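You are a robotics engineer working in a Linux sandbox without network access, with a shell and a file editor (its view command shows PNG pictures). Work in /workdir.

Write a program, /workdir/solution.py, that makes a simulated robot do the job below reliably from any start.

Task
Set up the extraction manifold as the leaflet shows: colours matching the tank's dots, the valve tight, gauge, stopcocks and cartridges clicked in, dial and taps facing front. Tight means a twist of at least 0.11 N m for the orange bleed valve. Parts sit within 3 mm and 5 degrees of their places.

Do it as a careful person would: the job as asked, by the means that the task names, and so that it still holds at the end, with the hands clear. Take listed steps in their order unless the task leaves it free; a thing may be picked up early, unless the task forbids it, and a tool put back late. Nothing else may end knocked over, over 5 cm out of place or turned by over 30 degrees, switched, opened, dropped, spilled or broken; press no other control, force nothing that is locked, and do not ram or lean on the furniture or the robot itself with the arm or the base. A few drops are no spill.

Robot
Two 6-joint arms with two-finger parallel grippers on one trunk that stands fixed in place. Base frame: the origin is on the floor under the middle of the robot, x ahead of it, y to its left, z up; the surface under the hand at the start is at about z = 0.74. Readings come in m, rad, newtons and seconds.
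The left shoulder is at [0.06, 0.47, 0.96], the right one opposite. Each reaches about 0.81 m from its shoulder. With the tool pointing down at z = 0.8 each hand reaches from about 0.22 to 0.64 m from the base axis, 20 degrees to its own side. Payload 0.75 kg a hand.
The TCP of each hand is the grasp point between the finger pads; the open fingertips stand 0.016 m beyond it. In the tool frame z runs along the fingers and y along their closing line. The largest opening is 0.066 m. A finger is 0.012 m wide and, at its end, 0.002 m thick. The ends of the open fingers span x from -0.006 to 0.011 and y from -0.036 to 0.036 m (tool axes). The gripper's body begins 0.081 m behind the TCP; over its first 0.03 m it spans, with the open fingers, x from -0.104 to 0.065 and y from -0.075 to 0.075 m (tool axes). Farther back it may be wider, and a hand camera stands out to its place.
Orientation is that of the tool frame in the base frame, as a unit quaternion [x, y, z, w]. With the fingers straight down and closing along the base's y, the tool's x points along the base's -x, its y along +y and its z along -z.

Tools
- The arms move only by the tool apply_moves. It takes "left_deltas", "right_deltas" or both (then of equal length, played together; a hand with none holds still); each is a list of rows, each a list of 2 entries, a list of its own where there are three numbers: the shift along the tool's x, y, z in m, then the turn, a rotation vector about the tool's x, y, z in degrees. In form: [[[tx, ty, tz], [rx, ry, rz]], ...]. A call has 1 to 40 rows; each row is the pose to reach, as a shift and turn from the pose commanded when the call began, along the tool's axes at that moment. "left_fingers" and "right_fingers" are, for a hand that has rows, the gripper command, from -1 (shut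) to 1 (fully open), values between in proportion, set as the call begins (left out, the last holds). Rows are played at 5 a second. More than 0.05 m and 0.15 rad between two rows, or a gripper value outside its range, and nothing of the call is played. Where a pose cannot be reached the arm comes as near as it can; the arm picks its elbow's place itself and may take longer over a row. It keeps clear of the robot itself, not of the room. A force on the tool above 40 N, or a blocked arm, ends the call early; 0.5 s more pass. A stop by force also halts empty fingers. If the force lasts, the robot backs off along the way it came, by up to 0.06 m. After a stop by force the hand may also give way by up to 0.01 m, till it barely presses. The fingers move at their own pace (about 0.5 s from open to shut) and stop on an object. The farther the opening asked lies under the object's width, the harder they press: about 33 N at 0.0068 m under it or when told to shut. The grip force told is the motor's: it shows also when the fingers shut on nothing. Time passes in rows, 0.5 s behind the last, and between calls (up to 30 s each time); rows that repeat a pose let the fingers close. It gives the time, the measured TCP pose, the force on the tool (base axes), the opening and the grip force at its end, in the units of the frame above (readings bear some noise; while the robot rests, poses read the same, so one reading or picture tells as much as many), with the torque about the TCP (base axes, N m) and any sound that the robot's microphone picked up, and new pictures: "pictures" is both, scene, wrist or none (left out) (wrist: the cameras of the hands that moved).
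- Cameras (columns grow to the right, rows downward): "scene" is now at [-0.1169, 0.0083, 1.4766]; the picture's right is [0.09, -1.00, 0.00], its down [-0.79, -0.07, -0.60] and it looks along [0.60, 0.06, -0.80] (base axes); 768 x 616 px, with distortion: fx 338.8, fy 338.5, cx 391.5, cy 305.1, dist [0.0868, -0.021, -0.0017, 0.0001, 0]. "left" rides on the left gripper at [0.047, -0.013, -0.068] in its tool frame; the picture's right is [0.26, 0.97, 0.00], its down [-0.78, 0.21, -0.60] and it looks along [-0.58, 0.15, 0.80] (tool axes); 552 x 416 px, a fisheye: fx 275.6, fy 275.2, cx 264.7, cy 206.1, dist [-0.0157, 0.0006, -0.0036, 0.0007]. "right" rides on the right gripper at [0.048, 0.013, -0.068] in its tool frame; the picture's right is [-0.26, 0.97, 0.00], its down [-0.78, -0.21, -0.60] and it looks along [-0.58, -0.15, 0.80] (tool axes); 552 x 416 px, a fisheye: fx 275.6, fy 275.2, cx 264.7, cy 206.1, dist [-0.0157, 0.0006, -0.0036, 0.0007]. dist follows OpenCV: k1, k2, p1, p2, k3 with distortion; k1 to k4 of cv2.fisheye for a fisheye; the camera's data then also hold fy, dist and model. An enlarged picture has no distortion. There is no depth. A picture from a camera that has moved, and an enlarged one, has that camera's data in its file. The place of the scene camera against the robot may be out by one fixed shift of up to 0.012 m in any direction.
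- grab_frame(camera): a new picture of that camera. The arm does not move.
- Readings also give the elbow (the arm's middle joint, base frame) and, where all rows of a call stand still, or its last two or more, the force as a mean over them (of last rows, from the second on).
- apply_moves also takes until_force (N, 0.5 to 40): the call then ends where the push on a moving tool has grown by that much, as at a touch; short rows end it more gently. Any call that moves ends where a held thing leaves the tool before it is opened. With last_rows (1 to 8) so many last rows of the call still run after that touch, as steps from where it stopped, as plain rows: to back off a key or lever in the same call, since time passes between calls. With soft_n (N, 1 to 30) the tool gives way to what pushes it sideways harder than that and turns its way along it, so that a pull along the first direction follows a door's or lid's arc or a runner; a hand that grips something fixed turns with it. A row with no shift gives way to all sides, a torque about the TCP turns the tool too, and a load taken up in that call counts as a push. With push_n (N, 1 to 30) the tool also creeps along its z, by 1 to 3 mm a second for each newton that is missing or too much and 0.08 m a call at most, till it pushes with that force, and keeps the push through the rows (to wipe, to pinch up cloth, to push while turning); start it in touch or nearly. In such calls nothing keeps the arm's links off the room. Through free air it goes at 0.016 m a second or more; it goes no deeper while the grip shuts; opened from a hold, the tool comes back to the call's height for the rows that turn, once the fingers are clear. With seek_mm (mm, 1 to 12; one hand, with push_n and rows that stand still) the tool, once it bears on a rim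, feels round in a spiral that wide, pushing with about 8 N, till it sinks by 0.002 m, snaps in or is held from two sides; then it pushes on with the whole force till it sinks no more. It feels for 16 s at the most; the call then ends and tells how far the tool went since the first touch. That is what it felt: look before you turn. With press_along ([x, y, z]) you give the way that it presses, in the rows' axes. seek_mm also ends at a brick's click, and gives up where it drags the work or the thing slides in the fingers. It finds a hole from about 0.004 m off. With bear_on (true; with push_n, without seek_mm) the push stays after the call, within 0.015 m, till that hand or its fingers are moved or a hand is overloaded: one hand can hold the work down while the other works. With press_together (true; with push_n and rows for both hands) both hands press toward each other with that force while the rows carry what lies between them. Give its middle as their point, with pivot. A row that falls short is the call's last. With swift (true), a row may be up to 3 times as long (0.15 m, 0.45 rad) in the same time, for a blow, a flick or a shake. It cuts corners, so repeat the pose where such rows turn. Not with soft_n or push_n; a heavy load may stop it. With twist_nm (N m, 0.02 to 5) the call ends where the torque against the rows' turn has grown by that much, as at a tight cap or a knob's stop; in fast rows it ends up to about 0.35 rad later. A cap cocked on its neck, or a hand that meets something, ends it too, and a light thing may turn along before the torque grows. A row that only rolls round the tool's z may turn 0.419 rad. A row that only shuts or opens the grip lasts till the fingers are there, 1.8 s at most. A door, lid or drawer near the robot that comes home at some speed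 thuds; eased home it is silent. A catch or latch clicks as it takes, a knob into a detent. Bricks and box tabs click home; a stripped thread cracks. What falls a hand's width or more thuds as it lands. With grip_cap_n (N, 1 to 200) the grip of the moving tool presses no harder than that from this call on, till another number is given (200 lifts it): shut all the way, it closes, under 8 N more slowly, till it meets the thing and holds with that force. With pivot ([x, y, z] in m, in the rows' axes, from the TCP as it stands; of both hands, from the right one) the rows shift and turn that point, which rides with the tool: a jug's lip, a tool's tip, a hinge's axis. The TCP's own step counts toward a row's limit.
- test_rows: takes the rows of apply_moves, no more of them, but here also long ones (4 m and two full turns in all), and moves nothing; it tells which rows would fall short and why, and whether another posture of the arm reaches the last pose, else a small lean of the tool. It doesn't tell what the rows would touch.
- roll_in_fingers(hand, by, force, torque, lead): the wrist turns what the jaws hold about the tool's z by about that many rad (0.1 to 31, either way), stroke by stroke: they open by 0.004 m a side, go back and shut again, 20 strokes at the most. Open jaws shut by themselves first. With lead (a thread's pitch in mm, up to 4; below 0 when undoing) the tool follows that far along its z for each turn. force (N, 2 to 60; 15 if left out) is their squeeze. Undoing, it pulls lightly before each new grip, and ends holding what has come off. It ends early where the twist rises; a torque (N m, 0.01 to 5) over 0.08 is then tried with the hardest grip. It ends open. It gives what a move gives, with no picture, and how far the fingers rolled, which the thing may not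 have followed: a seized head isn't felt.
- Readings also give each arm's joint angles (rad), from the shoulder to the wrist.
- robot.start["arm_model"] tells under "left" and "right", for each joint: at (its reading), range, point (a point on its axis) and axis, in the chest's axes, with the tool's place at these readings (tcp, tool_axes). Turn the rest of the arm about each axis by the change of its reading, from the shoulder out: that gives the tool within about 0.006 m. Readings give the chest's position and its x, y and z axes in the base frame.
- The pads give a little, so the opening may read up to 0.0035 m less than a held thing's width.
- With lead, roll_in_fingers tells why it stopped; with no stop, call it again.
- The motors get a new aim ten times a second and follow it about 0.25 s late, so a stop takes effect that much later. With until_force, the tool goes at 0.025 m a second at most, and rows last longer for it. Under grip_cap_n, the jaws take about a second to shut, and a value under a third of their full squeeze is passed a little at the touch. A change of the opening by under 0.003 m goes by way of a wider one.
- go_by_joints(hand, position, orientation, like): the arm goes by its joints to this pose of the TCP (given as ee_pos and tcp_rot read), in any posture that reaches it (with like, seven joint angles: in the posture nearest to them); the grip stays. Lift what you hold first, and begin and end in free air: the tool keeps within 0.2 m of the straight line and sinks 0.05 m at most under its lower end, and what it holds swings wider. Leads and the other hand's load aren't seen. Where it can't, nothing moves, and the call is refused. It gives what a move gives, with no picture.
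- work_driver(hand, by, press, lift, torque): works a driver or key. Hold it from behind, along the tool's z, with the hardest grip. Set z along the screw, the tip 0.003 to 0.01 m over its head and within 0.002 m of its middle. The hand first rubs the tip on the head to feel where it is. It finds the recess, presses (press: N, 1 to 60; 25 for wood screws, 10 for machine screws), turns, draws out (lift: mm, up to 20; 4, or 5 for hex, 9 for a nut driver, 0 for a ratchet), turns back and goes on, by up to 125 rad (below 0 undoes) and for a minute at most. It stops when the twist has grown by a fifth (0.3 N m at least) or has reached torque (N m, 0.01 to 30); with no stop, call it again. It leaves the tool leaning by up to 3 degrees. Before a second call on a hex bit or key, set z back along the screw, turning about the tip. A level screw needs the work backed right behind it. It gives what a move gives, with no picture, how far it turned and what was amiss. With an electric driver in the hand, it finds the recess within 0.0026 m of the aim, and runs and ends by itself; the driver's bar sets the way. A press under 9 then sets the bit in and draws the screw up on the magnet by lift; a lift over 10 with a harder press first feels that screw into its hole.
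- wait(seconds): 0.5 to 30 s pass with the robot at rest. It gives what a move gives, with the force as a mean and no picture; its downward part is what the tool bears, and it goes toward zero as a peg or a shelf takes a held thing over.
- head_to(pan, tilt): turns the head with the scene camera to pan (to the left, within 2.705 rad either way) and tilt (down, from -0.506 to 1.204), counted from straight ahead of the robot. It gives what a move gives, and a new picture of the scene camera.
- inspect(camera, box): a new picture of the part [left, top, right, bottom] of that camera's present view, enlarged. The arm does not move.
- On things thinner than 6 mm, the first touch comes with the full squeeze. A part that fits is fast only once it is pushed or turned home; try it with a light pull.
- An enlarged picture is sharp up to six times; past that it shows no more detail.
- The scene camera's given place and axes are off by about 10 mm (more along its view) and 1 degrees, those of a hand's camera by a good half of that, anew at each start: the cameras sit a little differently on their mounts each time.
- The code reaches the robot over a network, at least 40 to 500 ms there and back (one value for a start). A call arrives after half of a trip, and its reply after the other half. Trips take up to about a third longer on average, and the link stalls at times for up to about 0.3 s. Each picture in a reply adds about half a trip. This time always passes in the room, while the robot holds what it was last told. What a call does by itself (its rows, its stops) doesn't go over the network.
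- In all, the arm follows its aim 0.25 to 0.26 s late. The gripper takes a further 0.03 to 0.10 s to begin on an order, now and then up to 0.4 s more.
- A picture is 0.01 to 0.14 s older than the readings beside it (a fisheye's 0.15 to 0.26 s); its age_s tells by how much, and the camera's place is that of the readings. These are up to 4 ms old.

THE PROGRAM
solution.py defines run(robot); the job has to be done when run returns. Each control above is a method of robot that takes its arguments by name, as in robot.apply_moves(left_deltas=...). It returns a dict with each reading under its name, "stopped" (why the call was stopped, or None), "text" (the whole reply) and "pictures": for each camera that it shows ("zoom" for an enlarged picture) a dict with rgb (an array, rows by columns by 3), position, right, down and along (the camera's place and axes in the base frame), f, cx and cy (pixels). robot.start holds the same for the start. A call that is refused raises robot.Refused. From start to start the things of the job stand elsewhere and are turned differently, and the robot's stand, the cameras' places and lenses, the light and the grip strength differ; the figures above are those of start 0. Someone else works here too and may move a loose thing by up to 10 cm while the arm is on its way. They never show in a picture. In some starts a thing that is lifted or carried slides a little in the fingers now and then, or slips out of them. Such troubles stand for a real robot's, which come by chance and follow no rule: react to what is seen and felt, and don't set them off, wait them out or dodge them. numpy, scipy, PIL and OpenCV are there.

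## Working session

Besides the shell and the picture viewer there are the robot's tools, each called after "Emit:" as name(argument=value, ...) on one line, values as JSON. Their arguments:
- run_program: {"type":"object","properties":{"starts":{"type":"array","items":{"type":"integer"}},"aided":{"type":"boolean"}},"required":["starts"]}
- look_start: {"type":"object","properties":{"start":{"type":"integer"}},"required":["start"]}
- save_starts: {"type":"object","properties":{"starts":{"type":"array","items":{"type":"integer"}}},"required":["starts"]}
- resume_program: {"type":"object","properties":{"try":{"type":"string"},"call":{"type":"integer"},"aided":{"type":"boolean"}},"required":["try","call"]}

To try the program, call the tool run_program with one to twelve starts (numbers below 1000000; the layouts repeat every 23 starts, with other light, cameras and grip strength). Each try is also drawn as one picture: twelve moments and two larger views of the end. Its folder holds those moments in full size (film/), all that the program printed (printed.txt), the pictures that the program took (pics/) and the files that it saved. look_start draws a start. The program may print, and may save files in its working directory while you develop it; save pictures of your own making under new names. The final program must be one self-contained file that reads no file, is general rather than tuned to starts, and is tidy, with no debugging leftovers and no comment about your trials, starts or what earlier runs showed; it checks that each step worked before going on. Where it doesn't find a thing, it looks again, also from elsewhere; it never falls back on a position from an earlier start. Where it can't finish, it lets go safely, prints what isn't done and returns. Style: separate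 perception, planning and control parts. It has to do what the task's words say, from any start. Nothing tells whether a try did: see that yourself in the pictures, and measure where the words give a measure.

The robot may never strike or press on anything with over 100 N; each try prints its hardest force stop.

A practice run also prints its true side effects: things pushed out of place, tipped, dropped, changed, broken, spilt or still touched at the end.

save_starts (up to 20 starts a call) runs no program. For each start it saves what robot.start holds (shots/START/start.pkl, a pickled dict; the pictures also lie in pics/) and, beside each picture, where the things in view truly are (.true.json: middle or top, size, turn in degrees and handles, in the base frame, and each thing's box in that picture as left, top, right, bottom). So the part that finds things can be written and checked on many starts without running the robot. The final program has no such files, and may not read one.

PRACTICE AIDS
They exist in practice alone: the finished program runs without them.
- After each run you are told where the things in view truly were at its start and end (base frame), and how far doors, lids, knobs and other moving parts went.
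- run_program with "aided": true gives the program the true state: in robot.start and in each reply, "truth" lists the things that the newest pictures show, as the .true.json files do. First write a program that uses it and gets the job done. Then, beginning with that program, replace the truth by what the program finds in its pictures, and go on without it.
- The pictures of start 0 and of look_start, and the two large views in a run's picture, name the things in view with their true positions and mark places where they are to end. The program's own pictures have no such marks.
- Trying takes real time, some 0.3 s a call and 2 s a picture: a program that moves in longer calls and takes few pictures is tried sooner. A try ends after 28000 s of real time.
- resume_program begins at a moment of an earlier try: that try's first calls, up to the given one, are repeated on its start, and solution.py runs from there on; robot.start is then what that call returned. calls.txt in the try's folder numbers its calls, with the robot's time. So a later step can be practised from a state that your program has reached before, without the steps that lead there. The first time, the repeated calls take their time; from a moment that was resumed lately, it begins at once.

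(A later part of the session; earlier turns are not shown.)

Emit:
run_program(starts=[46,48,51,54,55,57], aided=true)

```text
start 46: the program ran to its end; ended at 1276 s after 934 calls; force stops 0; side effects: none; picture: runs/043_start46/film.png
truly, at the start (base frame, m): white tube rack middle [0.387, 0.41, 0.794], turned -91.0 degrees; cream manifold lid middle [0.624, 0.205, 0.764], turned -85.0 degrees; red collection tube middle [0.551, -0.299, 0.787], turned -94.0 degrees; yellow collection tube middle [0.558, -0.192, 0.787], turned -94.0 degrees; green collection tube middle [0.547, -0.353, 0.787], turned -94.0 degrees; blue collection tube middle [0.554, -0.245, 0.787], turned -94.0 degrees; red stopcock middle [0.376, -0.234, 0.766], turned -94.0 degrees; red extraction cartridge middle [0.487, -0.349, 0.786], turned -94.0 degrees; yellow stopcock middle [0.369, -0.342, 0.766], turned -94.0 degrees; yellow extraction cartridge middle [0.491, -0.295, 0.786], turned -94.0 degrees; green stopcock middle [0.379, -0.18, 0.766], turned -94.0 degrees; green extraction cartridge middle [0.494, -0.242, 0.786], turned -94.0 degrees; blue stopcock middle [0.394, -0.292, 0.765], turned 147.0 degrees; blue extraction cartridge middle [0.515, -0.201, 0.759], turned -57.0 degrees; vacuum gauge middle [0.43, -0.319, 0.78], turned -94.0 degrees; orange bleed valve middle [0.437, -0.211, 0.765], turned -94.0 degrees
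truly, at the end (base frame, m): white tube rack middle [0.487, 0.059, 0.798], turned -90.0 degrees; cream manifold lid middle [0.485, 0.061, 0.868], turned -90.0 degrees; yellow collection tube middle [0.488, 0.099, 0.795], turned -38.0 degrees; green collection tube middle [0.487, 0.017, 0.795], turned -49.0 degrees; blue collection tube middle [0.487, -0.023, 0.795], turned -19.0 degrees; red stopcock middle [0.481, 0.143, 0.879], turned -89.0 degrees; red extraction cartridge middle [0.485, 0.143, 0.923], turned -138.0 degrees; yellow stopcock middle [0.481, 0.102, 0.879], turned -90.0 degrees; yellow extraction cartridge middle [0.485, 0.102, 0.923], turned -153.0 degrees; green stopcock middle [0.481, 0.02, 0.879], turned -90.0 degrees; green extraction cartridge middle [0.485, 0.02, 0.923], turned 12.0 degrees; blue stopcock middle [0.482, -0.021, 0.879], turned -89.0 degrees; blue extraction cartridge middle [0.486, -0.021, 0.923], turned -124.0 degrees; vacuum gauge middle [0.485, -0.097, 0.811], turned -89.0 degrees; orange bleed valve middle [0.484, 0.219, 0.796], turned -48.0 degrees; lid board middle [0.447, 0.409, 0.745], turned -91.0 degrees
The manifold is set up.

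start 48: the program ran to its end; ended at 1874 s after 1374 calls; force stops 0; side effects: none; picture: runs/043_start48/film.png
truly, at the start (base frame, m): white tube rack middle [0.373, 0.383, 0.794], turned -55.0 degrees; cream manifold lid middle [0.599, 0.511, 0.772], turned 180.0 degrees; red collection tube middle [0.583, -0.247, 0.787], turned -90.0 degrees; yellow collection tube middle [0.583, -0.139, 0.787], turned -90.0 degrees; green collection tube middle [0.583, -0.301, 0.787], turned -90.0 degrees; blue collection tube middle [0.583, -0.193, 0.787], turned -90.0 degrees; red stopcock middle [0.404, -0.193, 0.766], turned -90.0 degrees; red extraction cartridge middle [0.533, -0.32, 0.786], turned -137.0 degrees; yellow stopcock middle [0.404, -0.301, 0.766], turned -90.0 degrees; yellow extraction cartridge middle [0.523, -0.247, 0.786], turned -90.0 degrees; green stopcock middle [0.404, -0.139, 0.766], turned -90.0 degrees; green extraction cartridge middle [0.523, -0.193, 0.786], turned -90.0 degrees; blue stopcock middle [0.404, -0.247, 0.766], turned -90.0 degrees; blue extraction cartridge middle [0.523, -0.139, 0.786], turned -90.0 degrees; vacuum gauge middle [0.501, -0.441, 0.757], turned 126.0 degrees; orange bleed valve middle [0.461, -0.189, 0.76], turned -152.0 degrees
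truly, at the end (base frame, m): white tube rack middle [0.539, 0.111, 0.798], turned -90.0 degrees; cream manifold lid middle [0.537, 0.11, 0.868], turned -90.0 degrees; red collection tube middle [0.539, 0.193, 0.795], turned -74.0 degrees; yellow collection tube middle [0.54, 0.151, 0.795], turned -52.0 degrees; green collection tube middle [0.539, 0.07, 0.795], turned 30.0 degrees; blue collection tube middle [0.539, 0.029, 0.795], turned -18.0 degrees; red stopcock middle [0.533, 0.192, 0.879], turned -90.0 degrees; red extraction cartridge middle [0.537, 0.192, 0.923], turned 106.0 degrees; yellow stopcock middle [0.533, 0.151, 0.879], turned -90.0 degrees; yellow extraction cartridge middle [0.537, 0.151, 0.923], turned -16.0 degrees; green stopcock middle [0.533, 0.069, 0.879], turned -92.0 degrees; green extraction cartridge middle [0.537, 0.069, 0.923], turned -31.0 degrees; blue stopcock middle [0.533, 0.028, 0.879], turned -90.0 degrees; blue extraction cartridge middle [0.537, 0.028, 0.923], turned -15.0 degrees; vacuum gauge middle [0.535, -0.047, 0.811], turned -89.0 degrees; orange bleed valve middle [0.537, 0.269, 0.796], turned -1.0 degrees
valve: it is not seen in the fingers, or its seat is not
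gauge: it did not stay where it was put
green stopcock: it has turned in the fingers
yellow stopcock: it did not stay where it was put
yellow stopcock: it did not click
The manifold is set up.

start 51: the program ran to its end; ended at 2078 s after 1251 calls; force stops 0; side effects: none; picture: runs/043_start51/film.png
truly, at the start (base frame, m): white tube rack middle [0.437, 0.3, 0.794], turned 60.0 degrees; cream manifold lid middle [0.609, 0.359, 0.772], turned 88.0 degrees; red collection tube middle [0.65, -0.41, 0.787], turned -91.0 degrees; yellow collection tube middle [0.652, -0.302, 0.787], turned -91.0 degrees; green collection tube middle [0.649, -0.464, 0.787], turned -91.0 degrees; blue collection tube middle [0.651, -0.356, 0.787], turned -91.0 degrees; red stopcock middle [0.472, -0.354, 0.766], turned -91.0 degrees; red extraction cartridge middle [0.589, -0.463, 0.786], turned -91.0 degrees; yellow stopcock middle [0.457, -0.47, 0.765], turned -32.0 degrees; yellow extraction cartridge middle [0.59, -0.409, 0.786], turned -91.0 degrees; green stopcock middle [0.473, -0.3, 0.766], turned -91.0 degrees; green extraction cartridge middle [0.591, -0.355, 0.786], turned -91.0 degrees; blue stopcock middle [0.473, -0.438, 0.761], turned 179.0 degrees; blue extraction cartridge middle [0.592, -0.301, 0.786], turned -91.0 degrees; vacuum gauge middle [0.538, -0.451, 0.78], turned -127.0 degrees; orange bleed valve middle [0.532, -0.328, 0.765], turned -91.0 degrees
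truly, at the end (base frame, m): white tube rack middle [0.58, -0.036, 0.798], turned 92.0 degrees; cream manifold lid middle [0.581, -0.036, 0.868], turned -88.0 degrees; red collection tube middle [0.577, 0.047, 0.795], turned -103.0 degrees; yellow collection tube middle [0.579, 0.006, 0.795], turned -88.0 degrees; green collection tube middle [0.582, -0.077, 0.795], turned -58.0 degrees; red stopcock middle [0.574, 0.046, 0.879], turned -89.0 degrees; red extraction cartridge middle [0.578, 0.046, 0.923], turned -105.0 degrees; yellow stopcock middle [0.575, 0.005, 0.879], turned -88.0 degrees; yellow extraction cartridge middle [0.579, 0.005, 0.923], turned -118.0 degrees; green stopcock middle [0.578, -0.077, 0.879], turned -87.0 degrees; green extraction cartridge middle [0.582, -0.077, 0.923], turned -88.0 degrees; blue stopcock middle [0.58, -0.118, 0.879], turned -89.0 degrees; blue extraction cartridge middle [0.584, -0.118, 0.923], turned -59.0 degrees; vacuum gauge middle [0.586, -0.194, 0.811], turned -89.0 degrees; orange bleed valve middle [0.573, 0.122, 0.796], turned -57.0 degrees; tube board middle [0.559, -0.384, 0.759], turned -91.0 degrees
yellow stopcock: it did not click
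yellow stopcock: there is no room for the hand as it holds the part
yellow stopcock: it did not click
yellow stopcock: it did not click
yellow stopcock: it did not click
The manifold is set up.

start 54: the program ran to its end; ended at 1572 s after 1087 calls; force stops 0; side effects: none; picture: runs/043_start54/film.png
truly, at the start (base frame, m): white tube rack middle [0.41, 0.167, 0.794], turned 92.0 degrees; cream manifold lid middle [0.63, 0.276, 0.771], turned 174.0 degrees; red collection tube middle [0.581, -0.413, 0.787], turned -91.0 degrees; yellow collection tube middle [0.581, -0.305, 0.787], turned -91.0 degrees; green collection tube middle [0.58, -0.467, 0.787], turned -91.0 degrees; blue collection tube middle [0.581, -0.359, 0.787], turned -91.0 degrees; red stopcock middle [0.428, -0.381, 0.755], turned 63.0 degrees; red extraction cartridge middle [0.52, -0.466, 0.786], turned -91.0 degrees; yellow stopcock middle [0.417, -0.471, 0.765], turned -24.0 degrees; yellow extraction cartridge middle [0.521, -0.412, 0.786], turned -91.0 degrees; green stopcock middle [0.403, -0.303, 0.766], turned -91.0 degrees; green extraction cartridge middle [0.521, -0.358, 0.786], turned -91.0 degrees; blue stopcock middle [0.402, -0.411, 0.766], turned -91.0 degrees; blue extraction cartridge middle [0.521, -0.304, 0.786], turned -91.0 degrees; vacuum gauge middle [0.461, -0.438, 0.78], turned -91.0 degrees; orange bleed valve middle [0.462, -0.33, 0.765], turned -91.0 degrees
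truly, at the end (base frame, m): white tube rack middle [0.534, -0.039, 0.798], turned 91.0 degrees; cream manifold lid middle [0.533, -0.038, 0.868], turned -89.0 degrees; red collection tube middle [0.534, 0.043, 0.795], turned -135.0 degrees; yellow collection tube middle [0.533, 0.001, 0.795], turned -75.0 degrees; green collection tube middle [0.535, -0.081, 0.795], turned -60.0 degrees; blue collection tube middle [0.536, -0.121, 0.795], turned -15.0 degrees; red stopcock middle [0.528, 0.044, 0.879], turned -88.0 degrees; red extraction cartridge middle [0.532, 0.044, 0.923], turned -148.0 degrees; yellow stopcock middle [0.529, 0.003, 0.879], turned -89.0 degrees; yellow extraction cartridge middle [0.533, 0.003, 0.923], turned -165.0 degrees; green stopcock middle [0.53, -0.079, 0.879], turned -89.0 degrees; green extraction cartridge middle [0.534, -0.079, 0.923], turned -60.0 degrees; blue stopcock middle [0.531, -0.12, 0.879], turned -88.0 degrees; blue extraction cartridge middle [0.535, -0.12, 0.923], turned -58.0 degrees; vacuum gauge middle [0.535, -0.197, 0.811], turned -89.0 degrees; orange bleed valve middle [0.529, 0.119, 0.796], turned 1.0 degrees
red stopcock: it did not click
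red stopcock: it did not click
red stopcock: it did not click
red stopcock: there is no room for the hand as it holds the part
The manifold is set up.

start 55: the program ran to its end; ended at 1432 s after 1082 calls; force stops 0; side effects: none; picture: runs/043_start55/film.png
truly, at the start (base frame, m): white tube rack middle [0.355, 0.367, 0.792], turned 68.0 degrees; cream manifold lid middle [0.582, 0.443, 0.772], turned 6.0 degrees; red collection tube middle [0.583, -0.347, 0.787], turned -90.0 degrees; yellow collection tube middle [0.583, -0.239, 0.787], turned -90.0 degrees; green collection tube middle [0.583, -0.401, 0.787], turned -90.0 degrees; blue collection tube middle [0.583, -0.293, 0.787], turned -90.0 degrees; red stopcock middle [0.404, -0.293, 0.766], turned -90.0 degrees; red extraction cartridge middle [0.523, -0.401, 0.786], turned -90.0 degrees; yellow stopcock middle [0.404, -0.401, 0.766], turned -90.0 degrees; yellow extraction cartridge middle [0.538, -0.362, 0.786], turned -73.0 degrees; green stopcock middle [0.378, -0.25, 0.755], turned -79.0 degrees; green extraction cartridge middle [0.523, -0.293, 0.786], turned -90.0 degrees; blue stopcock middle [0.393, -0.34, 0.765], turned 139.0 degrees; blue extraction cartridge middle [0.523, -0.239, 0.786], turned -90.0 degrees; vacuum gauge middle [0.464, -0.374, 0.78], turned -90.0 degrees; orange bleed valve middle [0.464, -0.266, 0.765], turned -90.0 degrees
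truly, at the end (base frame, m): white tube rack middle [0.535, 0.01, 0.798], turned -91.0 degrees; cream manifold lid middle [0.534, 0.029, 0.872], turned -90.0 degrees; red collection tube middle [0.537, 0.092, 0.795], turned 45.0 degrees; yellow collection tube middle [0.536, 0.051, 0.795], turned 15.0 degrees; green collection tube middle [0.535, -0.032, 0.795], turned -90.0 degrees; blue collection tube middle [0.534, -0.072, 0.795], turned -30.0 degrees; red stopcock middle [0.53, 0.111, 0.884], turned -91.0 degrees; red extraction cartridge middle [0.524, -0.401, 0.786], turned -90.0 degrees; yellow stopcock middle [0.378, 0.076, 0.745], turned 39.0 degrees; yellow extraction cartridge middle [0.538, -0.362, 0.786], turned -72.0 degrees; green stopcock middle [0.361, -0.08, 0.745], turned 159.0 degrees; green extraction cartridge middle [0.523, -0.293, 0.786], turned -90.0 degrees; blue stopcock middle [0.401, -0.332, 0.758], turned 103.0 degrees; blue extraction cartridge middle [0.523, -0.239, 0.786], turned -90.0 degrees; vacuum gauge middle [0.535, -0.147, 0.811], turned -89.0 degrees; orange bleed valve middle [0.533, 0.169, 0.796], turned -30.0 degrees
yellow stopcock: there is no room for the hand as it holds the part
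yellow stopcock: it has turned in the fingers
yellow stopcock: it has turned in the fingers
yellow stopcock: it has turned in the fingers
yellow stopcock: it has turned in the fingers
yellow stopcock: it has turned in the fingers
green stopcock: it has turned in the fingers
green stopcock: it did not click
green stopcock: it is not seen in the fingers, or its seat is not

start 57: the program ran to its end; ended at 1485 s after 1190 calls; force stops 1, the hardest at 40 N; side effects: none; picture: runs/043_start57/film.png
truly, at the start (base frame, m): white tube rack middle [0.422, 0.288, 0.794], turned -116.0 degrees; cream manifold lid middle [0.682, 0.266, 0.77], turned -68.0 degrees; red collection tube middle [0.646, -0.449, 0.787], turned -90.0 degrees; yellow collection tube middle [0.645, -0.341, 0.787], turned -90.0 degrees; green collection tube middle [0.646, -0.503, 0.787], turned -90.0 degrees; blue collection tube middle [0.646, -0.395, 0.787], turned -90.0 degrees; red stopcock middle [0.467, -0.396, 0.766], turned -90.0 degrees; red extraction cartridge middle [0.586, -0.504, 0.786], turned -90.0 degrees; yellow stopcock middle [0.467, -0.504, 0.766], turned -90.0 degrees; yellow extraction cartridge middle [0.586, -0.45, 0.786], turned -90.0 degrees; green stopcock middle [0.466, -0.342, 0.766], turned -90.0 degrees; green extraction cartridge middle [0.586, -0.396, 0.786], turned -90.0 degrees; blue stopcock middle [0.467, -0.45, 0.766], turned -90.0 degrees; blue extraction cartridge middle [0.585, -0.342, 0.786], turned -90.0 degrees; vacuum gauge middle [0.527, -0.477, 0.78], turned -90.0 degrees; orange bleed valve middle [0.546, -0.378, 0.765], turned 95.0 degrees
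truly, at the end (base frame, m): white tube rack middle [0.571, -0.079, 0.798], turned -84.0 degrees; cream manifold lid middle [0.569, -0.078, 0.868], turned -84.0 degrees; red collection tube middle [0.563, 0.004, 0.795], turned -84.0 degrees; yellow collection tube middle [0.567, -0.038, 0.795], turned -95.0 degrees; green collection tube middle [0.576, -0.119, 0.795], turned -84.0 degrees; blue collection tube middle [0.58, -0.16, 0.795], turned -114.0 degrees; red stopcock middle [0.557, 0.003, 0.879], turned -85.0 degrees; red extraction cartridge middle [0.561, 0.004, 0.923], turned -133.0 degrees; yellow stopcock middle [0.561, -0.038, 0.879], turned -84.0 degrees; yellow extraction cartridge middle [0.565, -0.037, 0.923], turned -129.0 degrees; green stopcock middle [0.569, -0.119, 0.879], turned -85.0 degrees; green extraction cartridge middle [0.573, -0.119, 0.923], turned -85.0 degrees; blue stopcock middle [0.573, -0.16, 0.879], turned -83.0 degrees; blue extraction cartridge middle [0.577, -0.16, 0.923], turned -68.0 degrees; vacuum gauge middle [0.584, -0.236, 0.811], turned -85.0 degrees; orange bleed valve middle [0.553, 0.078, 0.796], turned 176.0 degrees
valve: the fingers did not shut on it
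valve: stopped in row 15 (left hand): the held thing left the tool; the commanded pose is now the measured one
rack: it did not go down
lid: it did not go down
red stopcock: it did not click
The manifold is set up.
```

```bash
cd /workdir; grep -h END runs/043*/log.txt; dev/lg 043_start55 | grep -n "" | sed -n '/lid/,$p' | grep -v "SURVEY\|:  *v[0-9]* ok 1/. s " | awk '/SEATED.*blue tube|SEATED.*tube/{c++} {a[NR]=$0} END{for(i=1;i<=NR;i++)print a[i]}' | sed -n '/PLAN.*lid/,$p' | cut -c1-190 | head -60
```

```text
END call 934 t 1276 real 1720 cpu 182 undone []
END call 1374 t 1874 real 2413 cpu 242 undone []
END call 1251 t 2078 real 2623 cpu 226 undone []
END call 1087 t 1572 real 2148 cpu 218 undone []
END call 1082 t 1428 real 1981 cpu 218 undone ['yellow stopcock', 'green stopcock', 'blue stopcock', 'red cartridge', 'yellow cartridge', 'green cartridge', 'blue cartridge']
END call 1190 t 1485 real 1994 cpu 181 undone []
104:PLAN call 615 lid left final h 36 lean 45 pick 45@67 put 45@-29 gap 7.0 0.0s
105: v87 ok 1/1 l lid 95/153 f50 s1.6 [0.5 -0.6 -0.4 -0.1 -0. 0.1] err [5.5 7.6 -0.7] tilt 0/0 yaw 96/97.1
106: v88 ok 1/1 l lid 84/130 f100 s1.5 [-0.5 -1. 0.3 -0.2 0. 0.2] err [5.3 7.8 -0.7] tilt 1/1 yaw 97/97.4
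107: v89 ok 1/1 l+s lid 85/130,88/119 tank 69/65,85/137 f100 s1.4 [-0.3 0.1 -0. 0. -0. -0.1] err [10.3 7.1 -0.2] tilt 0/0 yaw 1/1.2
108: v91 ok 1/1 l+s lid 85/130,91/110 tank 100/32,95/60 f100 s1.1 [0. -0. -0. -0. 0. 0.1] err [10.2 7.2 0.5] tilt 1/0 yaw 0/1.0
109: hover call 643 [0.3 -0. 10.5 -0.1 -0.1 0.2] inhand [0.1 0.2 -0.5 0.1 -0.2 0.2] w 21.5 calls 17
110: lower 0.5 calls 6 off [0.5 -0.8]
111: v93 ok 1/1 l+s lid 91/141,91/188 tank 95/40,100/63 f59 s1.2 [-0.1 -0. -0.5 -0.2 0.3 0.3] err [10.3 6.6 0.8] tilt 0/0 yaw 0/1.1
112:SEATED call 654 t 860 real 1122 lid misfit 1.1 -0.1 0.1 0.1 [0.535, 0.01, 0.868] -90.0 0
113:PLAN call 654 red stopcock right final h 29 lean 60 pick 60@76 put 60@76 gap 7.0 0.5s
114: v95 ok 1/1 r stopcock 73/99 tray 25/20 f0 s1.9 [-0.2 -0. -0.1 0.3 0.5 -0.5] err [17.7 3. -2.7] tilt 0/0 yaw 0/0.4
115: v96 ok 2/2 r stopcock 78/77 f96 s1.4 [-0. 0.6 0.2 1.2 0.6 20.4] err [17.7 4.3 -2.5] tilt 1/1 yaw 20/21.0 alt 0.57 0.81
116:PLAN call 666 red stopcock right final h 28 lean 59 pick 60@75 put 59@56 held 0.0s
117: v97 ok 1/1 r+s stopcock 79/84,60/5 lid 86/105,100/14 f100 s1.6 [-0.1 -0.1 -0.1 -0.2 0.2 0.1] err [9.6 6.6 1.7] tilt 1/1 yaw 0/1.4
118: v99 ok 1/1 r+s stopcock 75/103,75/4 lid 86/103,100/10 f97 s1.0 [-0.1 -0.2 0. -0.2 0.1 0.1] err [9.7 6.7 1.1] tilt 1/0 yaw 0/1.2
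119: hover call 683 [0.3 -0.2 9.7 -0.1 -0.1 -0.2] inhand [-0.2 -0.2 -0.1 -0.4 0.3 0.2] w 11.0 calls 17
120: call 684  ['went: [0.0002, 0.0011, -0.0009]', 'heard: snap', 'sank; ']
121: click calls 1 off [0.8 2. -0.6]
122: v101 ok 1/1 r+s stopcock 71/97,88/24 lid 86/91,84/25 f0 s2.5 [-0.4 -0.9 0.3 -0.4 0.5 -0.4] err [9.2 7.1 0.8] tilt 0/1 yaw -1/0.4
123:SEATED call 691 t 912 real 1189 red stopcock misfit 0.4 -0.1 0.9 -0.6 [0.531, 0.093, 0.879] -91.0 0
124:PLAN call 691 yellow stopcock right final h 28 lean 50 pick 50@61 put 50@61 gap 7.0 0.0s
125: TURNED yellow stopcock -150.0
126: v103 ok 2/2 r stopcock 62/98 tray 0/0 f0 s0.6 [-0.2 -0.2 0.3 1.7 2.2 -153.5] err [26.6 3.5 -1.9] tilt 0/2 yaw 0/-152.8 alt 0.75 0.62
127:PLAN call 694 yellow stopcock right final h 28 lean 50 pick 48@-108 put 50@46 gap 7.0 0.2s
128: TURNED yellow stopcock 150.0
129: v104 ok 3/3 r stopcock 82/109 tray 100/13 f0 s1.2 [0.8 0.3 1.6 -3.2 -2.9 154.5] err [18.8 1.6 -0.4] tilt 0/1 yaw 0/1.7 alt 0.50 0.52 0.82
130:PLAN call 698 yellow stopcock right final h 28 lean 50 pick 49@62 put 50@61 gap 7.0 0.0s
131: v105 ok 1/1 r stopcock 78/111 tray 0/0 f0 s2.1 [0.1 -0. -0.2 0.4 0. -0.3] err [18.9 1.5 -0.6] tilt 0/1 yaw 0/1.4
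132: TRUTH call 707 blue stopcock moved [0.393, -0.34, 0.765] -> [0.401, -0.332, 0.758] tilt 0 63
133: TURNED yellow stopcock -150.0
134: v106 ok 2/2 r stopcock 56/99 f88 s1.1 [2.8 1.5 -1. 1.4 3.5 -158.3] err [27.7 5.6 -2.2] tilt 1/2 yaw -1/-157.0 alt 0.71 0.56
135:PLAN call 710 yellow stopcock right to [0.55 0.06] tilt 0 SOCKET h 28 lean 47 pick 49@62 put 47@70 held 2.3s
136: v107 ok 1/5 r+s stopcock 64/108,53/15 lid 83/146,89/44 f100 s4.9 [1.2 0.8 0.9 -0.5 1.1 0.8] err [17.3 9.9 1.1] tilt 1/1 yaw 7/-148.1 alt 0.66 0.70 0.71 0.71 0.69
137: v109 ok 1/1 r+s stopcock 72/120,53/15 lid 71/132,83/42 f91 s1.8 [0.4 0.3 0.2 0.3 -0.5 -0.2] err [17.5 9.8 1.6] tilt 2/1 yaw 7/-149.1
138: hover call 727 [-0.4 0. 12.1 0. 0.1 0.2] inhand [1.7 1. 1. -0.2 0.6 0.6] w 11.1 calls 17
139: call 728  ['went: [-0.0002, 0.0008, -0.0009]', 'heard: snap', 'sank; ']
140: click calls 1 off [0.3 1. -0.4]
141: v111 ok 1/2 r+s stopcock 71/112,67/33 lid 79/154,85/39 f100 s1.8 [0.4 0.7 0.2 0.1 0.9 -0.8] err [17.8 10.1 0.9] tilt 0/2 yaw 7/-149.6 alt 0.70 0.50
142:PLAN call 735 yellow stopcock left to [0.55 0.06] tilt 0 SOCKET h 27 lean 40 pick 39@-90 put 40@1 gap 7.0 0.4s
143: v113 ok 2/2 l stopcock 70/82 f0 s2.8 [-0.6 -0.2 -0.1 1. -0.4 -25.5] err [18.8 9.1 0.8] tilt 0/1 yaw 7/-175.1 alt 0.64 0.70
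144:PLAN call 739 yellow stopcock left to [0.55 0.06] tilt 0 SOCKET h 28 lean 30 pick 30@-70 put 30@1 gap 7.0 0.5s
145: v114 ok 1/1 l stopcock 73/86 f0 s1.5 [0.2 0.1 0. 0.2 -0.2 2. ] err [18.7 9.2 0.8] tilt 0/1 yaw 7/-173.1
146: TRUTH call 748 cream manifold lid moved [0.535, 0.011, 0.869] -> [0.535, 0.017, 0.898] tilt 0 14
147: TRUTH call 748 red stopcock moved [0.531, 0.093, 0.879] -> [0.531, 0.095, 0.928] tilt 0 14
148: v115 ok 2/3 l stopcock 55/76 f80 s1.6 [0.2 -4.4 0.4 -11.8 -1.3 -7.3] err [17.4 8. 0.9] tilt 14/12 yaw -3/179.6 alt 0.50 0.55 0.56
149:PLAN call 750 yellow stopcock left to [0.55 0.06] tilt 0 SOCKET h 35 lean 42 pick 31@-69 put 42@8 held 0.4s
150: TRUTH call 751 cream manifold lid moved [0.535, 0.017, 0.899] -> [0.535, 0.025, 0.872] tilt 14 2
151: TRUTH call 751 red stopcock moved [0.532, 0.095, 0.929] -> [0.531, 0.107, 0.884] tilt 14 2
152: call 751  ['heard: pop']
153: v116 ok 5/5 l+s stopcock 66/83,100/9 lid 87/112,71/49 f61 s7.5 [-0.8 1.6 -1.3 2.3 0.8 4.9] err [16. 16.2 -2.8] tilt 2/3 yaw 74/-98.9 alt 0.60 0.67 0.71 0.67 0.70
154: v118 ok 1/5 l+s stopcock 78/87,55/11 lid 86/107,47/43 f61 s7.2 [0. 0.1 -0.1 -0. -0.1 0.4] err [16.3 15.6 -3.1] tilt 4/0 yaw 68/-104.3 alt 0.76 0.73 0.73 0.73 0.76
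155: hover call 775 [-0.3 0.1 10.9 0. 0.2 -0. ] inhand [-0.8 1.8 -1.4 2.2 0.7 5.3] w 10.1 calls 25
156: call 776  ['went: [0.0001, 0.0002, -0.001]', 'heard: snap', 'sank; ']
157: click calls 1 off [1. 0.1 -0.6]
158: v120 ok 2/2 l+s stopcock 79/91,11/9 lid 69/94,47/32 f44 s2.2 [0.5 -2.2 2. 1.6 1.3 -5.1] err [14.4 15.9 -0.2] tilt 2/3 yaw 67/-109.9 alt 0.58 0.73
159:PLAN call 783 yellow stopcock left final h 25 lean 40 pick 39@-95 put 40@15 gap 7.0 0.0s
160: v122 ok 1/2 l stopcock 67/97 f0 s3.5 [0.4 -0.6 0.2 -1.2 -0.9 -1.2] err [14.2 15.9 -0.1] tilt 2/2 yaw 67/-111.2 alt 0.67 0.67
161: call 792  ['heard: pop']
162: v123 ok 1/1 l stopcock 72/81 f100 s1.8 [0.8 -0.2 0.3 0.3 -1.4 -6.9] err [14. 15.3 -0.1] tilt 2/2 yaw 67/-118.1
163:PLAN call 794 yellow stopcock left final h 26 lean 39 pick 39@-96 put 39@22 held 0.0s
```

```bash
cd /workdir; for s in 48 57; do dev/lg 043_start$s | grep -v "^ v[0-9]* ok\|SURVEY\|hover\|sank; '\]$\|click calls 1 \|^PLAN.*tube\|^SEATED.*tube\|fingers left\|fingers right" | grep -v "^ lower -\?[01]\." | sed 's/ real [0-9]*//; s/ gap 7.0//; s/call //' | cut -c1-165; done
```

```text
== /workdir/runs/043_start48
 v0 pin red stopcock False 0.26 0.22 0.24 0.29 [0.664 -0.263 0.749] err [260.5 -69.8 -16.6] tilt 0/90 yaw 0/-135.0
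 v1 pin green stopcock False 0.21 0.26 0.28 0.24 [0.667 -0.324 0.749] err [263.3 -185.4 -16.6] tilt 0/90 yaw 0/-135.0
PLAN 69 valve right to [0.38 0. ] tilt 0 h 24 lean 30 pick 28@-103 put 30@30 0.1s
 v12 pin valve True 0.29 0.90 0.48 0.90 0.90 [0.463 -0.192 0.761] err [1.7 -2.7 0.6] tilt 58/59
 v13 FAIL 1/3 r valve 0/52 f48 s3.9 [0. 0. 0. 0. 0. 0.] err [24.9 -2.2 37.8] tilt 58/59 alt 0.00 0.41 0.46
MISHAP 80 valve it is not seen in the fingers, or its seat is not | look_in_hand < take < step
 v32 pin valve True 0.61 0.94 0.56 0.67 0.94 [0.438 -0.191 0.76 ] err [2.2 -0.9 0.3] tilt 58/58
PLAN 105 valve right to [0.38 0. ] tilt 0 h 24 lean -40 pick 33@33 put 40@-60 gap 2.5 2.1s
 v33 pin valve True 0.45 0.86 0.50 0.88 0.88 [0.44 -0.189 0.759] err [4.4 0.9 -1.2] tilt 58/58
PLAN 108 valve right to [0.38 0. ] tilt 0 h 24 lean 50 pick 28@-146 put 50@0 gap 2.5 2.0s
PLAN 141 valve left final h 24 lean 30 pick 30@-30 put 30@-60 0.0s
 lower 7.5 calls 4 off [0.8 -1. ]
 tighten 285 ('left', 12, 20.69942114965804) 4 -4 -5 2 2 14 6 5 -1 5 1 3 18 25 22
SEATED 285 t 482 valve misfit 0.0 -0.3 0.7 0.0 [0.537, 0.269, 0.796] -1.0 0
PLAN 285 gauge right to [0.38 -0. ] tilt 0 h 44 lean -10 pick 52@-54 put 10@-30 0.5s
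 v51 pin gauge True 0.85 0.84 0.85 [0.501 -0.439 0.756] err [-0.5 2.5 -1. ] tilt 63/58
PLAN 297 gauge right to [0.38 -0. ] tilt 0 h 38 lean -12 pick 48@-55 put 14@-26 held 0.3s
 v54 FAIL 1/2 r+s gauge 0/94,0/33 f100 s1.0 [0. 0. 0. 0. 0. 0.] err [76.2 -2.3 20.4] tilt 90/0 alt 0.00 0.02
MISHAP 316 gauge it did not stay where it was put | let_go < place < step
 v73 pin gauge True 0.82 0.72 0.71 0.73 0.82 [0.305 0.002 0.75 ] err [1.2 0.2 0.3] tilt 90/89
PLAN 340 gauge left to [0.38 -0. ] tilt 0 h 40 lean 60 pick 29@88 put 60@-15 0.7s
 v74 pin gauge True 0.84 0.60 0.63 0.59 0.84 [0.304 0.002 0.753] err [0.3 -0.2 2.5] tilt 90/87
PLAN 370 gauge right final h 44 lean 30 pick 30@70 put 30@90 0.0s
SEATED 407 t 628 gauge misfit 0.9 -0.6 1.3 -0.1 [0.535, -0.047, 0.811] -89.0 0
PLAN 407 rack left final h 76 lean 25 pick 25@20 put 26@-15 0.0s
SEATED 473 t 696 rack misfit 1.7 -0.4 0.4 0.0 [0.537, 0.111, 0.798] -90.0 0
PLAN 789 lid left final h 36 lean 40 pick 40@-75 put 41@15 0.0s
SEATED 840 t 1128 lid misfit 0.7 -0.1 0.1 0.2 [0.536, 0.111, 0.868] -90.0 0
PLAN 840 blue stopcock right final h 27 lean 40 pick 40@60 put 40@60 0.1s
 FORCE 868 right 34 elbow 0.60
SEATED 877 t 1182 blue stopcock misfit 0.3 -0.0 1.9 -1.0 [0.532, 0.03, 0.879] -90.0 0
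PLAN 877 green stopcock left final h 25 lean 40 pick 42@-46 put 40@-45 0.0s
MISHAP 896 green stopcock it has turned in the fingers | look < bring < place < step
PLAN 898 green stopcock left final h 28 lean 41 pick 41@-45 put 41@-68 held 0.0s
SEATED 923 t 1238 green stopcock misfit 0.4 -0.1 1.6 -0.4 [0.533, 0.07, 0.879] -92.0 0
PLAN 923 yellow stopcock right to [0.38 0. ] tilt 0 h 25 lean 10 pick 11@30 put 10@30 11.0s
 v176 FAIL 1/2 r+s stopcock 6/97,11/37 f100 s3.5 [0. 0. 0. 0. 0. 0.] err [3.8 11.1 8.8] tilt 90/0 alt 0.07 0.17
MISHAP 954 yellow stopcock it did not stay where it was put | let_go < place < step
 v186 pin yellow stopcock True 0.84 0.89 0.68 0.49 0.89 [0.375 -0.01 0.75 ] err [-1.8 0.4 2.6] tilt 90/89
PLAN 969 yellow stopcock left to [0.54 0.15] tilt 1 SOCKET h 28 lean 75 pick 22@-117 put 75@-105 gap 4.0 1.1s
 v187 pin yellow stopcock True 0.89 0.88 0.89 [0.375 -0.01 0.747] err [-1.7 0.3 -0.2] tilt 90/90
PLAN 972 yellow stopcock left to [0.54 0.19] tilt 1 SOCKET h 29 lean 90 pick 3@-116 put 90@-90 4.9s
PLAN 983 yellow stopcock left to [0.54 0.19] tilt 1 SOCKET h 34 lean 90 pick 2@-116 put 89@-96 held 0.5s
 997  ['went: [0.0022, -0.0005, -0.0034]']
 998  ['went: [-0.0018, 0.0005, -0.0019]']
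 click calls 2 off [-0.7 0.7 -6.2]
MISHAP 998 yellow stopcock it did not click | click < click < place < step
PLAN 1012 yellow stopcock left to [0.54 0.15] tilt 1 SOCKET h 34 lean 90 pick 9@-0 put 91@-5 held 0.7s
PLAN 1033 yellow stopcock left final h 25 lean 20 pick 21@15 put 20@-45 0.0s
 1042  ['heard: pop']
SEATED 1065 t 1450 yellow stopcock misfit 0.1 -0.0 0.6 -0.3 [0.533, 0.152, 0.879] -91.0 0
PLAN 1065 red stopcock right to [0.39 -0. ] tilt 90 h 26 lean 60 pick 59@0 put 30@-195 10.2s
PLAN 1098 red stopcock left final h 26 lean 60 pick 30@-195 put 60@-0 0.5s
SEATED 1132 t 1553 red stopcock misfit 0.4 -0.2 0.2 0.3 [0.534, 0.192, 0.879] -90.0 0
PLAN 1132 yellow cartridge right final h 59 lean 75 pick 75@-30 put 76@44 gap 4.0 0.4s
 1166 go_by_joints ['heard: pop']
 1167 wait ['heard: snap']
 click calls 10 off [0.3 0.3 -0.7]
SEATED 1172 t 1607 yellow cartridge misfit 0.1 0.2 1.1 0.0 [0.538, 0.152, 0.923] -16.0 0
PLAN 1172 yellow stopcock left final h 17 lean 60 pick 60@14 put 60@15 2.1s
PRESS_HOME 1176 yellow stopcock fast False misfit [0.1 -0.5 0.1 0.4]
 1181  ['heard: snap']
 click calls 0 off [0. -0.1 -0. ]
SEATED 1186 t 1630 yellow stopcock misfit 0.4 -0.3 0.9 0.5 [0.533, 0.151, 0.879] -90.0 0
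PLAN 1186 green cartridge right final h 42 lean 50 pick 50@-15 put 51@44 0.1s
 1219 wait ['heard: snap']
 click calls 8 off [0.6 0.5 0.4]
 1220  ['heard: pop']
SEATED 1224 t 1677 green cartridge misfit 0.1 -0.8 0.8 0.0 [0.536, 0.07, 0.923] -31.0 0
PLAN 1224 green stopcock left final h 17 lean 60 pick 60@14 put 60@15 1.7s
PRESS_HOME 1228 green stopcock fast False misfit [0.3 -0.1 0.3 -1.1]
 1233  ['heard: snap']
 click calls 0 off [-0.1 0.2 -0. ]
SEATED 1238 t 1698 green stopcock misfit 0.6 -0.2 0.2 -1.3 [0.532, 0.069, 0.879] -92.0 0
PLAN 1238 blue cartridge right final h 42 lean 40 pick 40@-30 put 41@44 0.1s
 1272 go_by_joints ['heard: snap, pop']
 click calls 6 off [0.7 0.1 -0.6]
SEATED 1278 t 1748 blue cartridge misfit 0.2 -0.7 2.0 0.0 [0.536, 0.028, 0.923] -16.0 0
PLAN 1278 blue stopcock right final h 17 lean 60 pick 60@14 put 60@15 1.8s
PRESS_HOME 1281 blue stopcock fast False misfit [0.2 -0.2 0.1 -0.6]
 1286  ['heard: snap']
 click calls 0 off [-0. 0.1 0. ]
SEATED 1291 t 1764 blue stopcock misfit 0.2 0.0 1.0 0.2 [0.533, 0.028, 0.879] -90.0 0
PLAN 1291 red cartridge right to [0.42 0. ] tilt 88 h 42 lean -50 pick 50@-180 put 38@0 2.8s
PLAN 1323 red cartridge left final h 43 lean 60 pick 27@-179 put 60@-105 0.2s
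 1367 go_by_joints ['heard: snap']
 click calls 8 off [0.2 -0.1 -0.4]
SEATED 1373 t 1869 red cartridge misfit 0.2 -0.4 0.3 0.0 [0.537, 0.192, 0.923] 106.0 0
FINAL red stopco z879 y-90 t0 | red cartri z923 y106 t0 | yellow sto z879 y-90 t0 | yellow car z923 y-16 t0 | green stop z879 y-92 t0 | green cart z923 y-31 t0 | blu
END 1374 t 1874 cpu 242 undone []
== /workdir/runs/043_start57
 v0 pin lid False 0.11 0.12 0.10 0.05 [0.472 0.302 0.762] err [-210.1 35.9 -8. ] tilt 5/0 yaw 22/180.0
 v1 pin red cartridge False 0.41 0.26 0.26 0.21 [0.723 -0.47 0.749] err [137. 34.5 -36.8] tilt 0/88
 v2 pin green cartridge False 0.41 0.27 0.25 [0.763 -0.541 0.749] err [176.9 -145.4 -36.8] tilt 0/88
 v3 pin green stopcock False 0.23 0.21 0.22 0.28 [0.756 -0.534 0.745] err [290.1 -191.9 -21.1] tilt 0/90 yaw 0/-105.0
 v4 pin gauge False 0.05 0.04 0.13 0.08 [0.641 0.232 0.757] err [113.6 709.1 -22.8] tilt 0/63 yaw 0/-165.0
 v5 pin gauge False 0.00 0.09 0.08 0.10 [0.587 0.32 0.77 ] err [60.5 796.8 -9.9] tilt 0/0 yaw 0/-105.0
 v6 pin gauge False 0.00 0.09 0.09 0.00 [0.652 0.272 0.75 ] err [124.9 748.7 -30.2] tilt 0/90 yaw 0/-78.4
 v7 pin gauge False 0.24 0.15 0.19 0.19 [0.535 -0.594 0.77 ] err [8.1 -116.9 -9.9] tilt 0/0 yaw 0/-165.0
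 v8 pin gauge False 0.11 0.11 0.13 0.06 [0.665 0.23 0.75 ] err [137.6 706.9 -30.2] tilt 0/90 yaw 0/-93.4
 v9 pin gauge False 0.11 0.07 0.07 0.04 [0.65 0.276 0.75 ] err [122.5 753.2 -30.2] tilt 0/90 yaw 0/-78.4
 v10 pin gauge False 0.09 0.07 0.08 0.06 [0.588 0.319 0.77 ] err [61.4 795.5 -9.9] tilt 0/0 yaw 0/-105.0
 v11 pin gauge False 0.18 0.19 0.26 0.20 [0.62 -0.649 0.757] err [93.2 -171.8 -22.8] tilt 0/63 yaw 0/150.0
PLAN 78 valve right to [0.38 0. ] tilt 0 h 24 lean 10 pick 11@15 put 10@60 0.1s
PLAN 110 valve left final h 24 lean 30 pick 30@-75 put 30@-45 0.0s
 lower 9.4 calls 4 off [1.9 -1.1]
 152  ['went: [0.0006, -0.0004, -0.0005]', 'stopped in row 3 (left hand): the force on the tool passed its limit at 40 N (the readings are from after the stop); ']
 tighten 234 ('left', 6, 39.98145635026525) -16 -13 -25 -13 -15 -6 -14 3 -4 -2 2
MISHAP 234 valve the fingers did not shut on it | tighten < step
 v53 pin gauge False 0.07 0.09 0.07 0.12 [0.565 0.311 0.77 ] err [38.5 787.5 -9.9] tilt 0/0 yaw 0/-105.0
 v54 pin gauge False 0.14 0.07 0.11 0.10 [0.639 0.236 0.75 ] err [112.1 712.8 -30.2] tilt 0/90 yaw 0/-78.4
 v55 pin gauge False 0.11 0.09 0.09 0.04 [0.626 0.273 0.75 ] err [98.9 749.5 -30.2] tilt 0/90 yaw 0/-78.4
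 v56 pin gauge True 0.89 0.68 0.89 [0.537 -0.475 0.78 ] err [9.9 1.9 -0.4] tilt 0/0 yaw 0/-0.1
 367  ['stopped in row 15 (left hand): the held thing left the tool; ']
 tighten 367 ('left', 6, 30.655472030126212) -7 -10 1 -16 -12 -14 -9 -15 -12 -8 -2 -13 -13 -4 -7 10
MISHAP 367 valve stopped in row 15 (left hand): the held thing left the tool;  | heed < play < follow < follow < sweep < tighten < step
 tighten 444 ('left', 8, 29.986860611643298) 14 15 22 13 24 21 25
SEATED 444 t 633 valve misfit 0.0 -0.9 0.0 0.0 [0.553, 0.078, 0.796] 176.0 0
PLAN 444 gauge right final h 44 lean 20 pick 20@90 put 20@-264 0.1s
SEATED 485 t 678 gauge misfit 0.4 -0.6 0.7 -0.3 [0.584, -0.236, 0.811] -85.0 0
PLAN 485 rack left to [0.41 0.08] tilt 0 h 76 lean -0 pick 0@-71 put 0@-15 1.4s
 lower 5.1 calls 2 off [0.3 -2.1]
MISHAP 509 rack it did not go down | place < step
PLAN 511 rack left to [0.38 0.08] tilt 0 h 77 lean -1 pick 1@-15 put 1@-30 held 1.6s
PLAN 532 rack right final h 76 lean 35 pick 35@30 put 35@21 0.5s
SEATED 580 t 781 rack misfit 1.7 -0.1 0.4 0.0 [0.57, -0.079, 0.798] -84.0 0
PLAN 736 lid left to [0.41 0.08] tilt 0 h 36 lean 45 pick 40@-8 put 45@-15 1.2s
 lower 4.8 calls 2 off [1.2 -2.6]
MISHAP 760 lid it did not go down | place < step
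PLAN 762 lid left to [0.41 0. ] tilt 0 h 35 lean 44 pick 44@-17 put 44@-0 held 1.1s
PLAN 783 lid right final h 36 lean 40 pick 40@75 put 40@51 0.0s
SEATED 826 t 1051 lid misfit 1.1 -0.0 0.1 0.1 [0.569, -0.079, 0.868] -84.0 0
PLAN 826 red stopcock right final h 25 lean 40 pick 40@45 put 40@51 0.0s
SEATED 862 t 1095 red stopcock misfit 0.6 -0.1 1.6 1.3 [0.557, 0.003, 0.879] -83.0 0
PLAN 862 yellow stopcock right final h 25 lean 40 pick 40@45 put 40@51 0.1s
SEATED 898 t 1140 yellow stopcock misfit 0.5 -0.2 1.3 -0.2 [0.561, -0.037, 0.879] -84.0 0
PLAN 898 green stopcock right final h 25 lean 20 pick 21@30 put 20@36 0.0s
SEATED 930 t 1178 green stopcock misfit 0.3 -0.1 1.3 0.9 [0.569, -0.119, 0.879] -83.0 0
PLAN 930 blue stopcock right final h 25 lean 20 pick 19@30 put 20@36 0.1s
SEATED 966 t 1220 blue stopcock misfit 0.3 -0.1 1.2 1.0 [0.574, -0.16, 0.879] -83.0 0
PLAN 966 red cartridge right final h 42 lean 50 pick 50@75 put 51@37 0.1s
 996 wait ['heard: snap, pop']
 click calls 6 off [-0. -0.1 -0.5]
SEATED 1001 t 1258 red cartridge misfit 0.2 -0.7 0.9 0.0 [0.562, 0.004, 0.923] -130.0 0
PLAN 1001 red stopcock right final h 17 lean 60 pick 60@8 put 60@6 1.1s
PRESS_HOME 1004 red stopcock fast False misfit [0.6 0. 0.1 1.6]
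 click calls 6 off [-1.5 -2.2 0. ]
MISHAP 1015 red stopcock it did not click | click < click < press_home < step
 TRUTH 1016 red extraction cartridge moved [0.563, 0.001, 0.924] -> [0.555, 0.006, 0.924] tilt 4 6
PLAN 1035 red stopcock left final h 17 lean 75 pick 80@-10 put 75@-9 1.4s
PRESS_HOME 1038 red stopcock fast False misfit [0.2 1.3 5.7 -0.3]
 TRUTH 1048 red extraction cartridge moved [0.556, 0.005, 0.924] -> [0.56, 0.004, 0.923] tilt 6 3
 click calls 5 off [3.2 -1.1 -2. ]
SEATED 1055 t 1328 red stopcock misfit 1.4 -0.6 1.4 -2.1 [0.557, 0.002, 0.879] -86.0 0
PLAN 1055 yellow cartridge right final h 42 lean 40 pick 40@75 put 41@35 0.1s
 1087 go_by_joints ['heard: snap, pop']
 click calls 8 off [0.7 0.3 -0.2]
SEATED 1093 t 1372 yellow cartridge misfit 0.2 -0.3 0.7 0.0 [0.565, -0.039, 0.923] -130.0 0
PLAN 1093 yellow stopcock right final h 17 lean 60 pick 61@5 put 60@5 1.4s
PRESS_HOME 1096 yellow stopcock fast False misfit [0.4 -0.2 0.1 0.4]
 1101  ['heard: snap']
 click calls 0 off [0. -0.1 -0. ]
SEATED 1106 t 1386 yellow stopcock misfit 0.9 -0.3 0.2 0.4 [0.561, -0.039, 0.879] -84.0 0
PLAN 1106 green cartridge right final h 42 lean 30 pick 30@30 put 31@36 0.1s
 1135 go_by_joints ['heard: snap, pop']
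 click calls 6 off [0.3 0.1 -0.1]
SEATED 1141 t 1427 green cartridge misfit 0.3 -1.0 1.7 0.0 [0.573, -0.12, 0.923] -84.0 0
PLAN 1141 green stopcock right final h 17 lean 60 pick 60@-9 put 60@-10 1.6s
PRESS_HOME 1144 green stopcock fast False misfit [0.6 -0.3 0.2 0.7]
 1150 go_by_joints ['heard: snap']
 click calls 2 off [0. 0. 0.1]
SEATED 1156 t 1445 green stopcock misfit 0.4 -0.3 0.3 -0.4 [0.569, -0.119, 0.879] -85.0 0
PLAN 1156 blue cartridge right final h 42 lean 20 pick 20@15 put 21@36 0.1s
 1184 wait ['heard: snap']
 click calls 4 off [-0.3 -0.1 0. ]
SEATED 1189 t 1482 blue cartridge misfit 0.1 -0.4 0.8 0.0 [0.577, -0.16, 0.923] -68.0 0
FINAL red stopco z879 y-85 t0 | red cartri z923 y-133 t0 | yellow sto z879 y-84 t0 | yellow car z923 y-129 t0 | green stop z879 y-85 t0 | green cart z923 y-85 t0 | b
END 1190 t 1485 cpu 181 undone []
```

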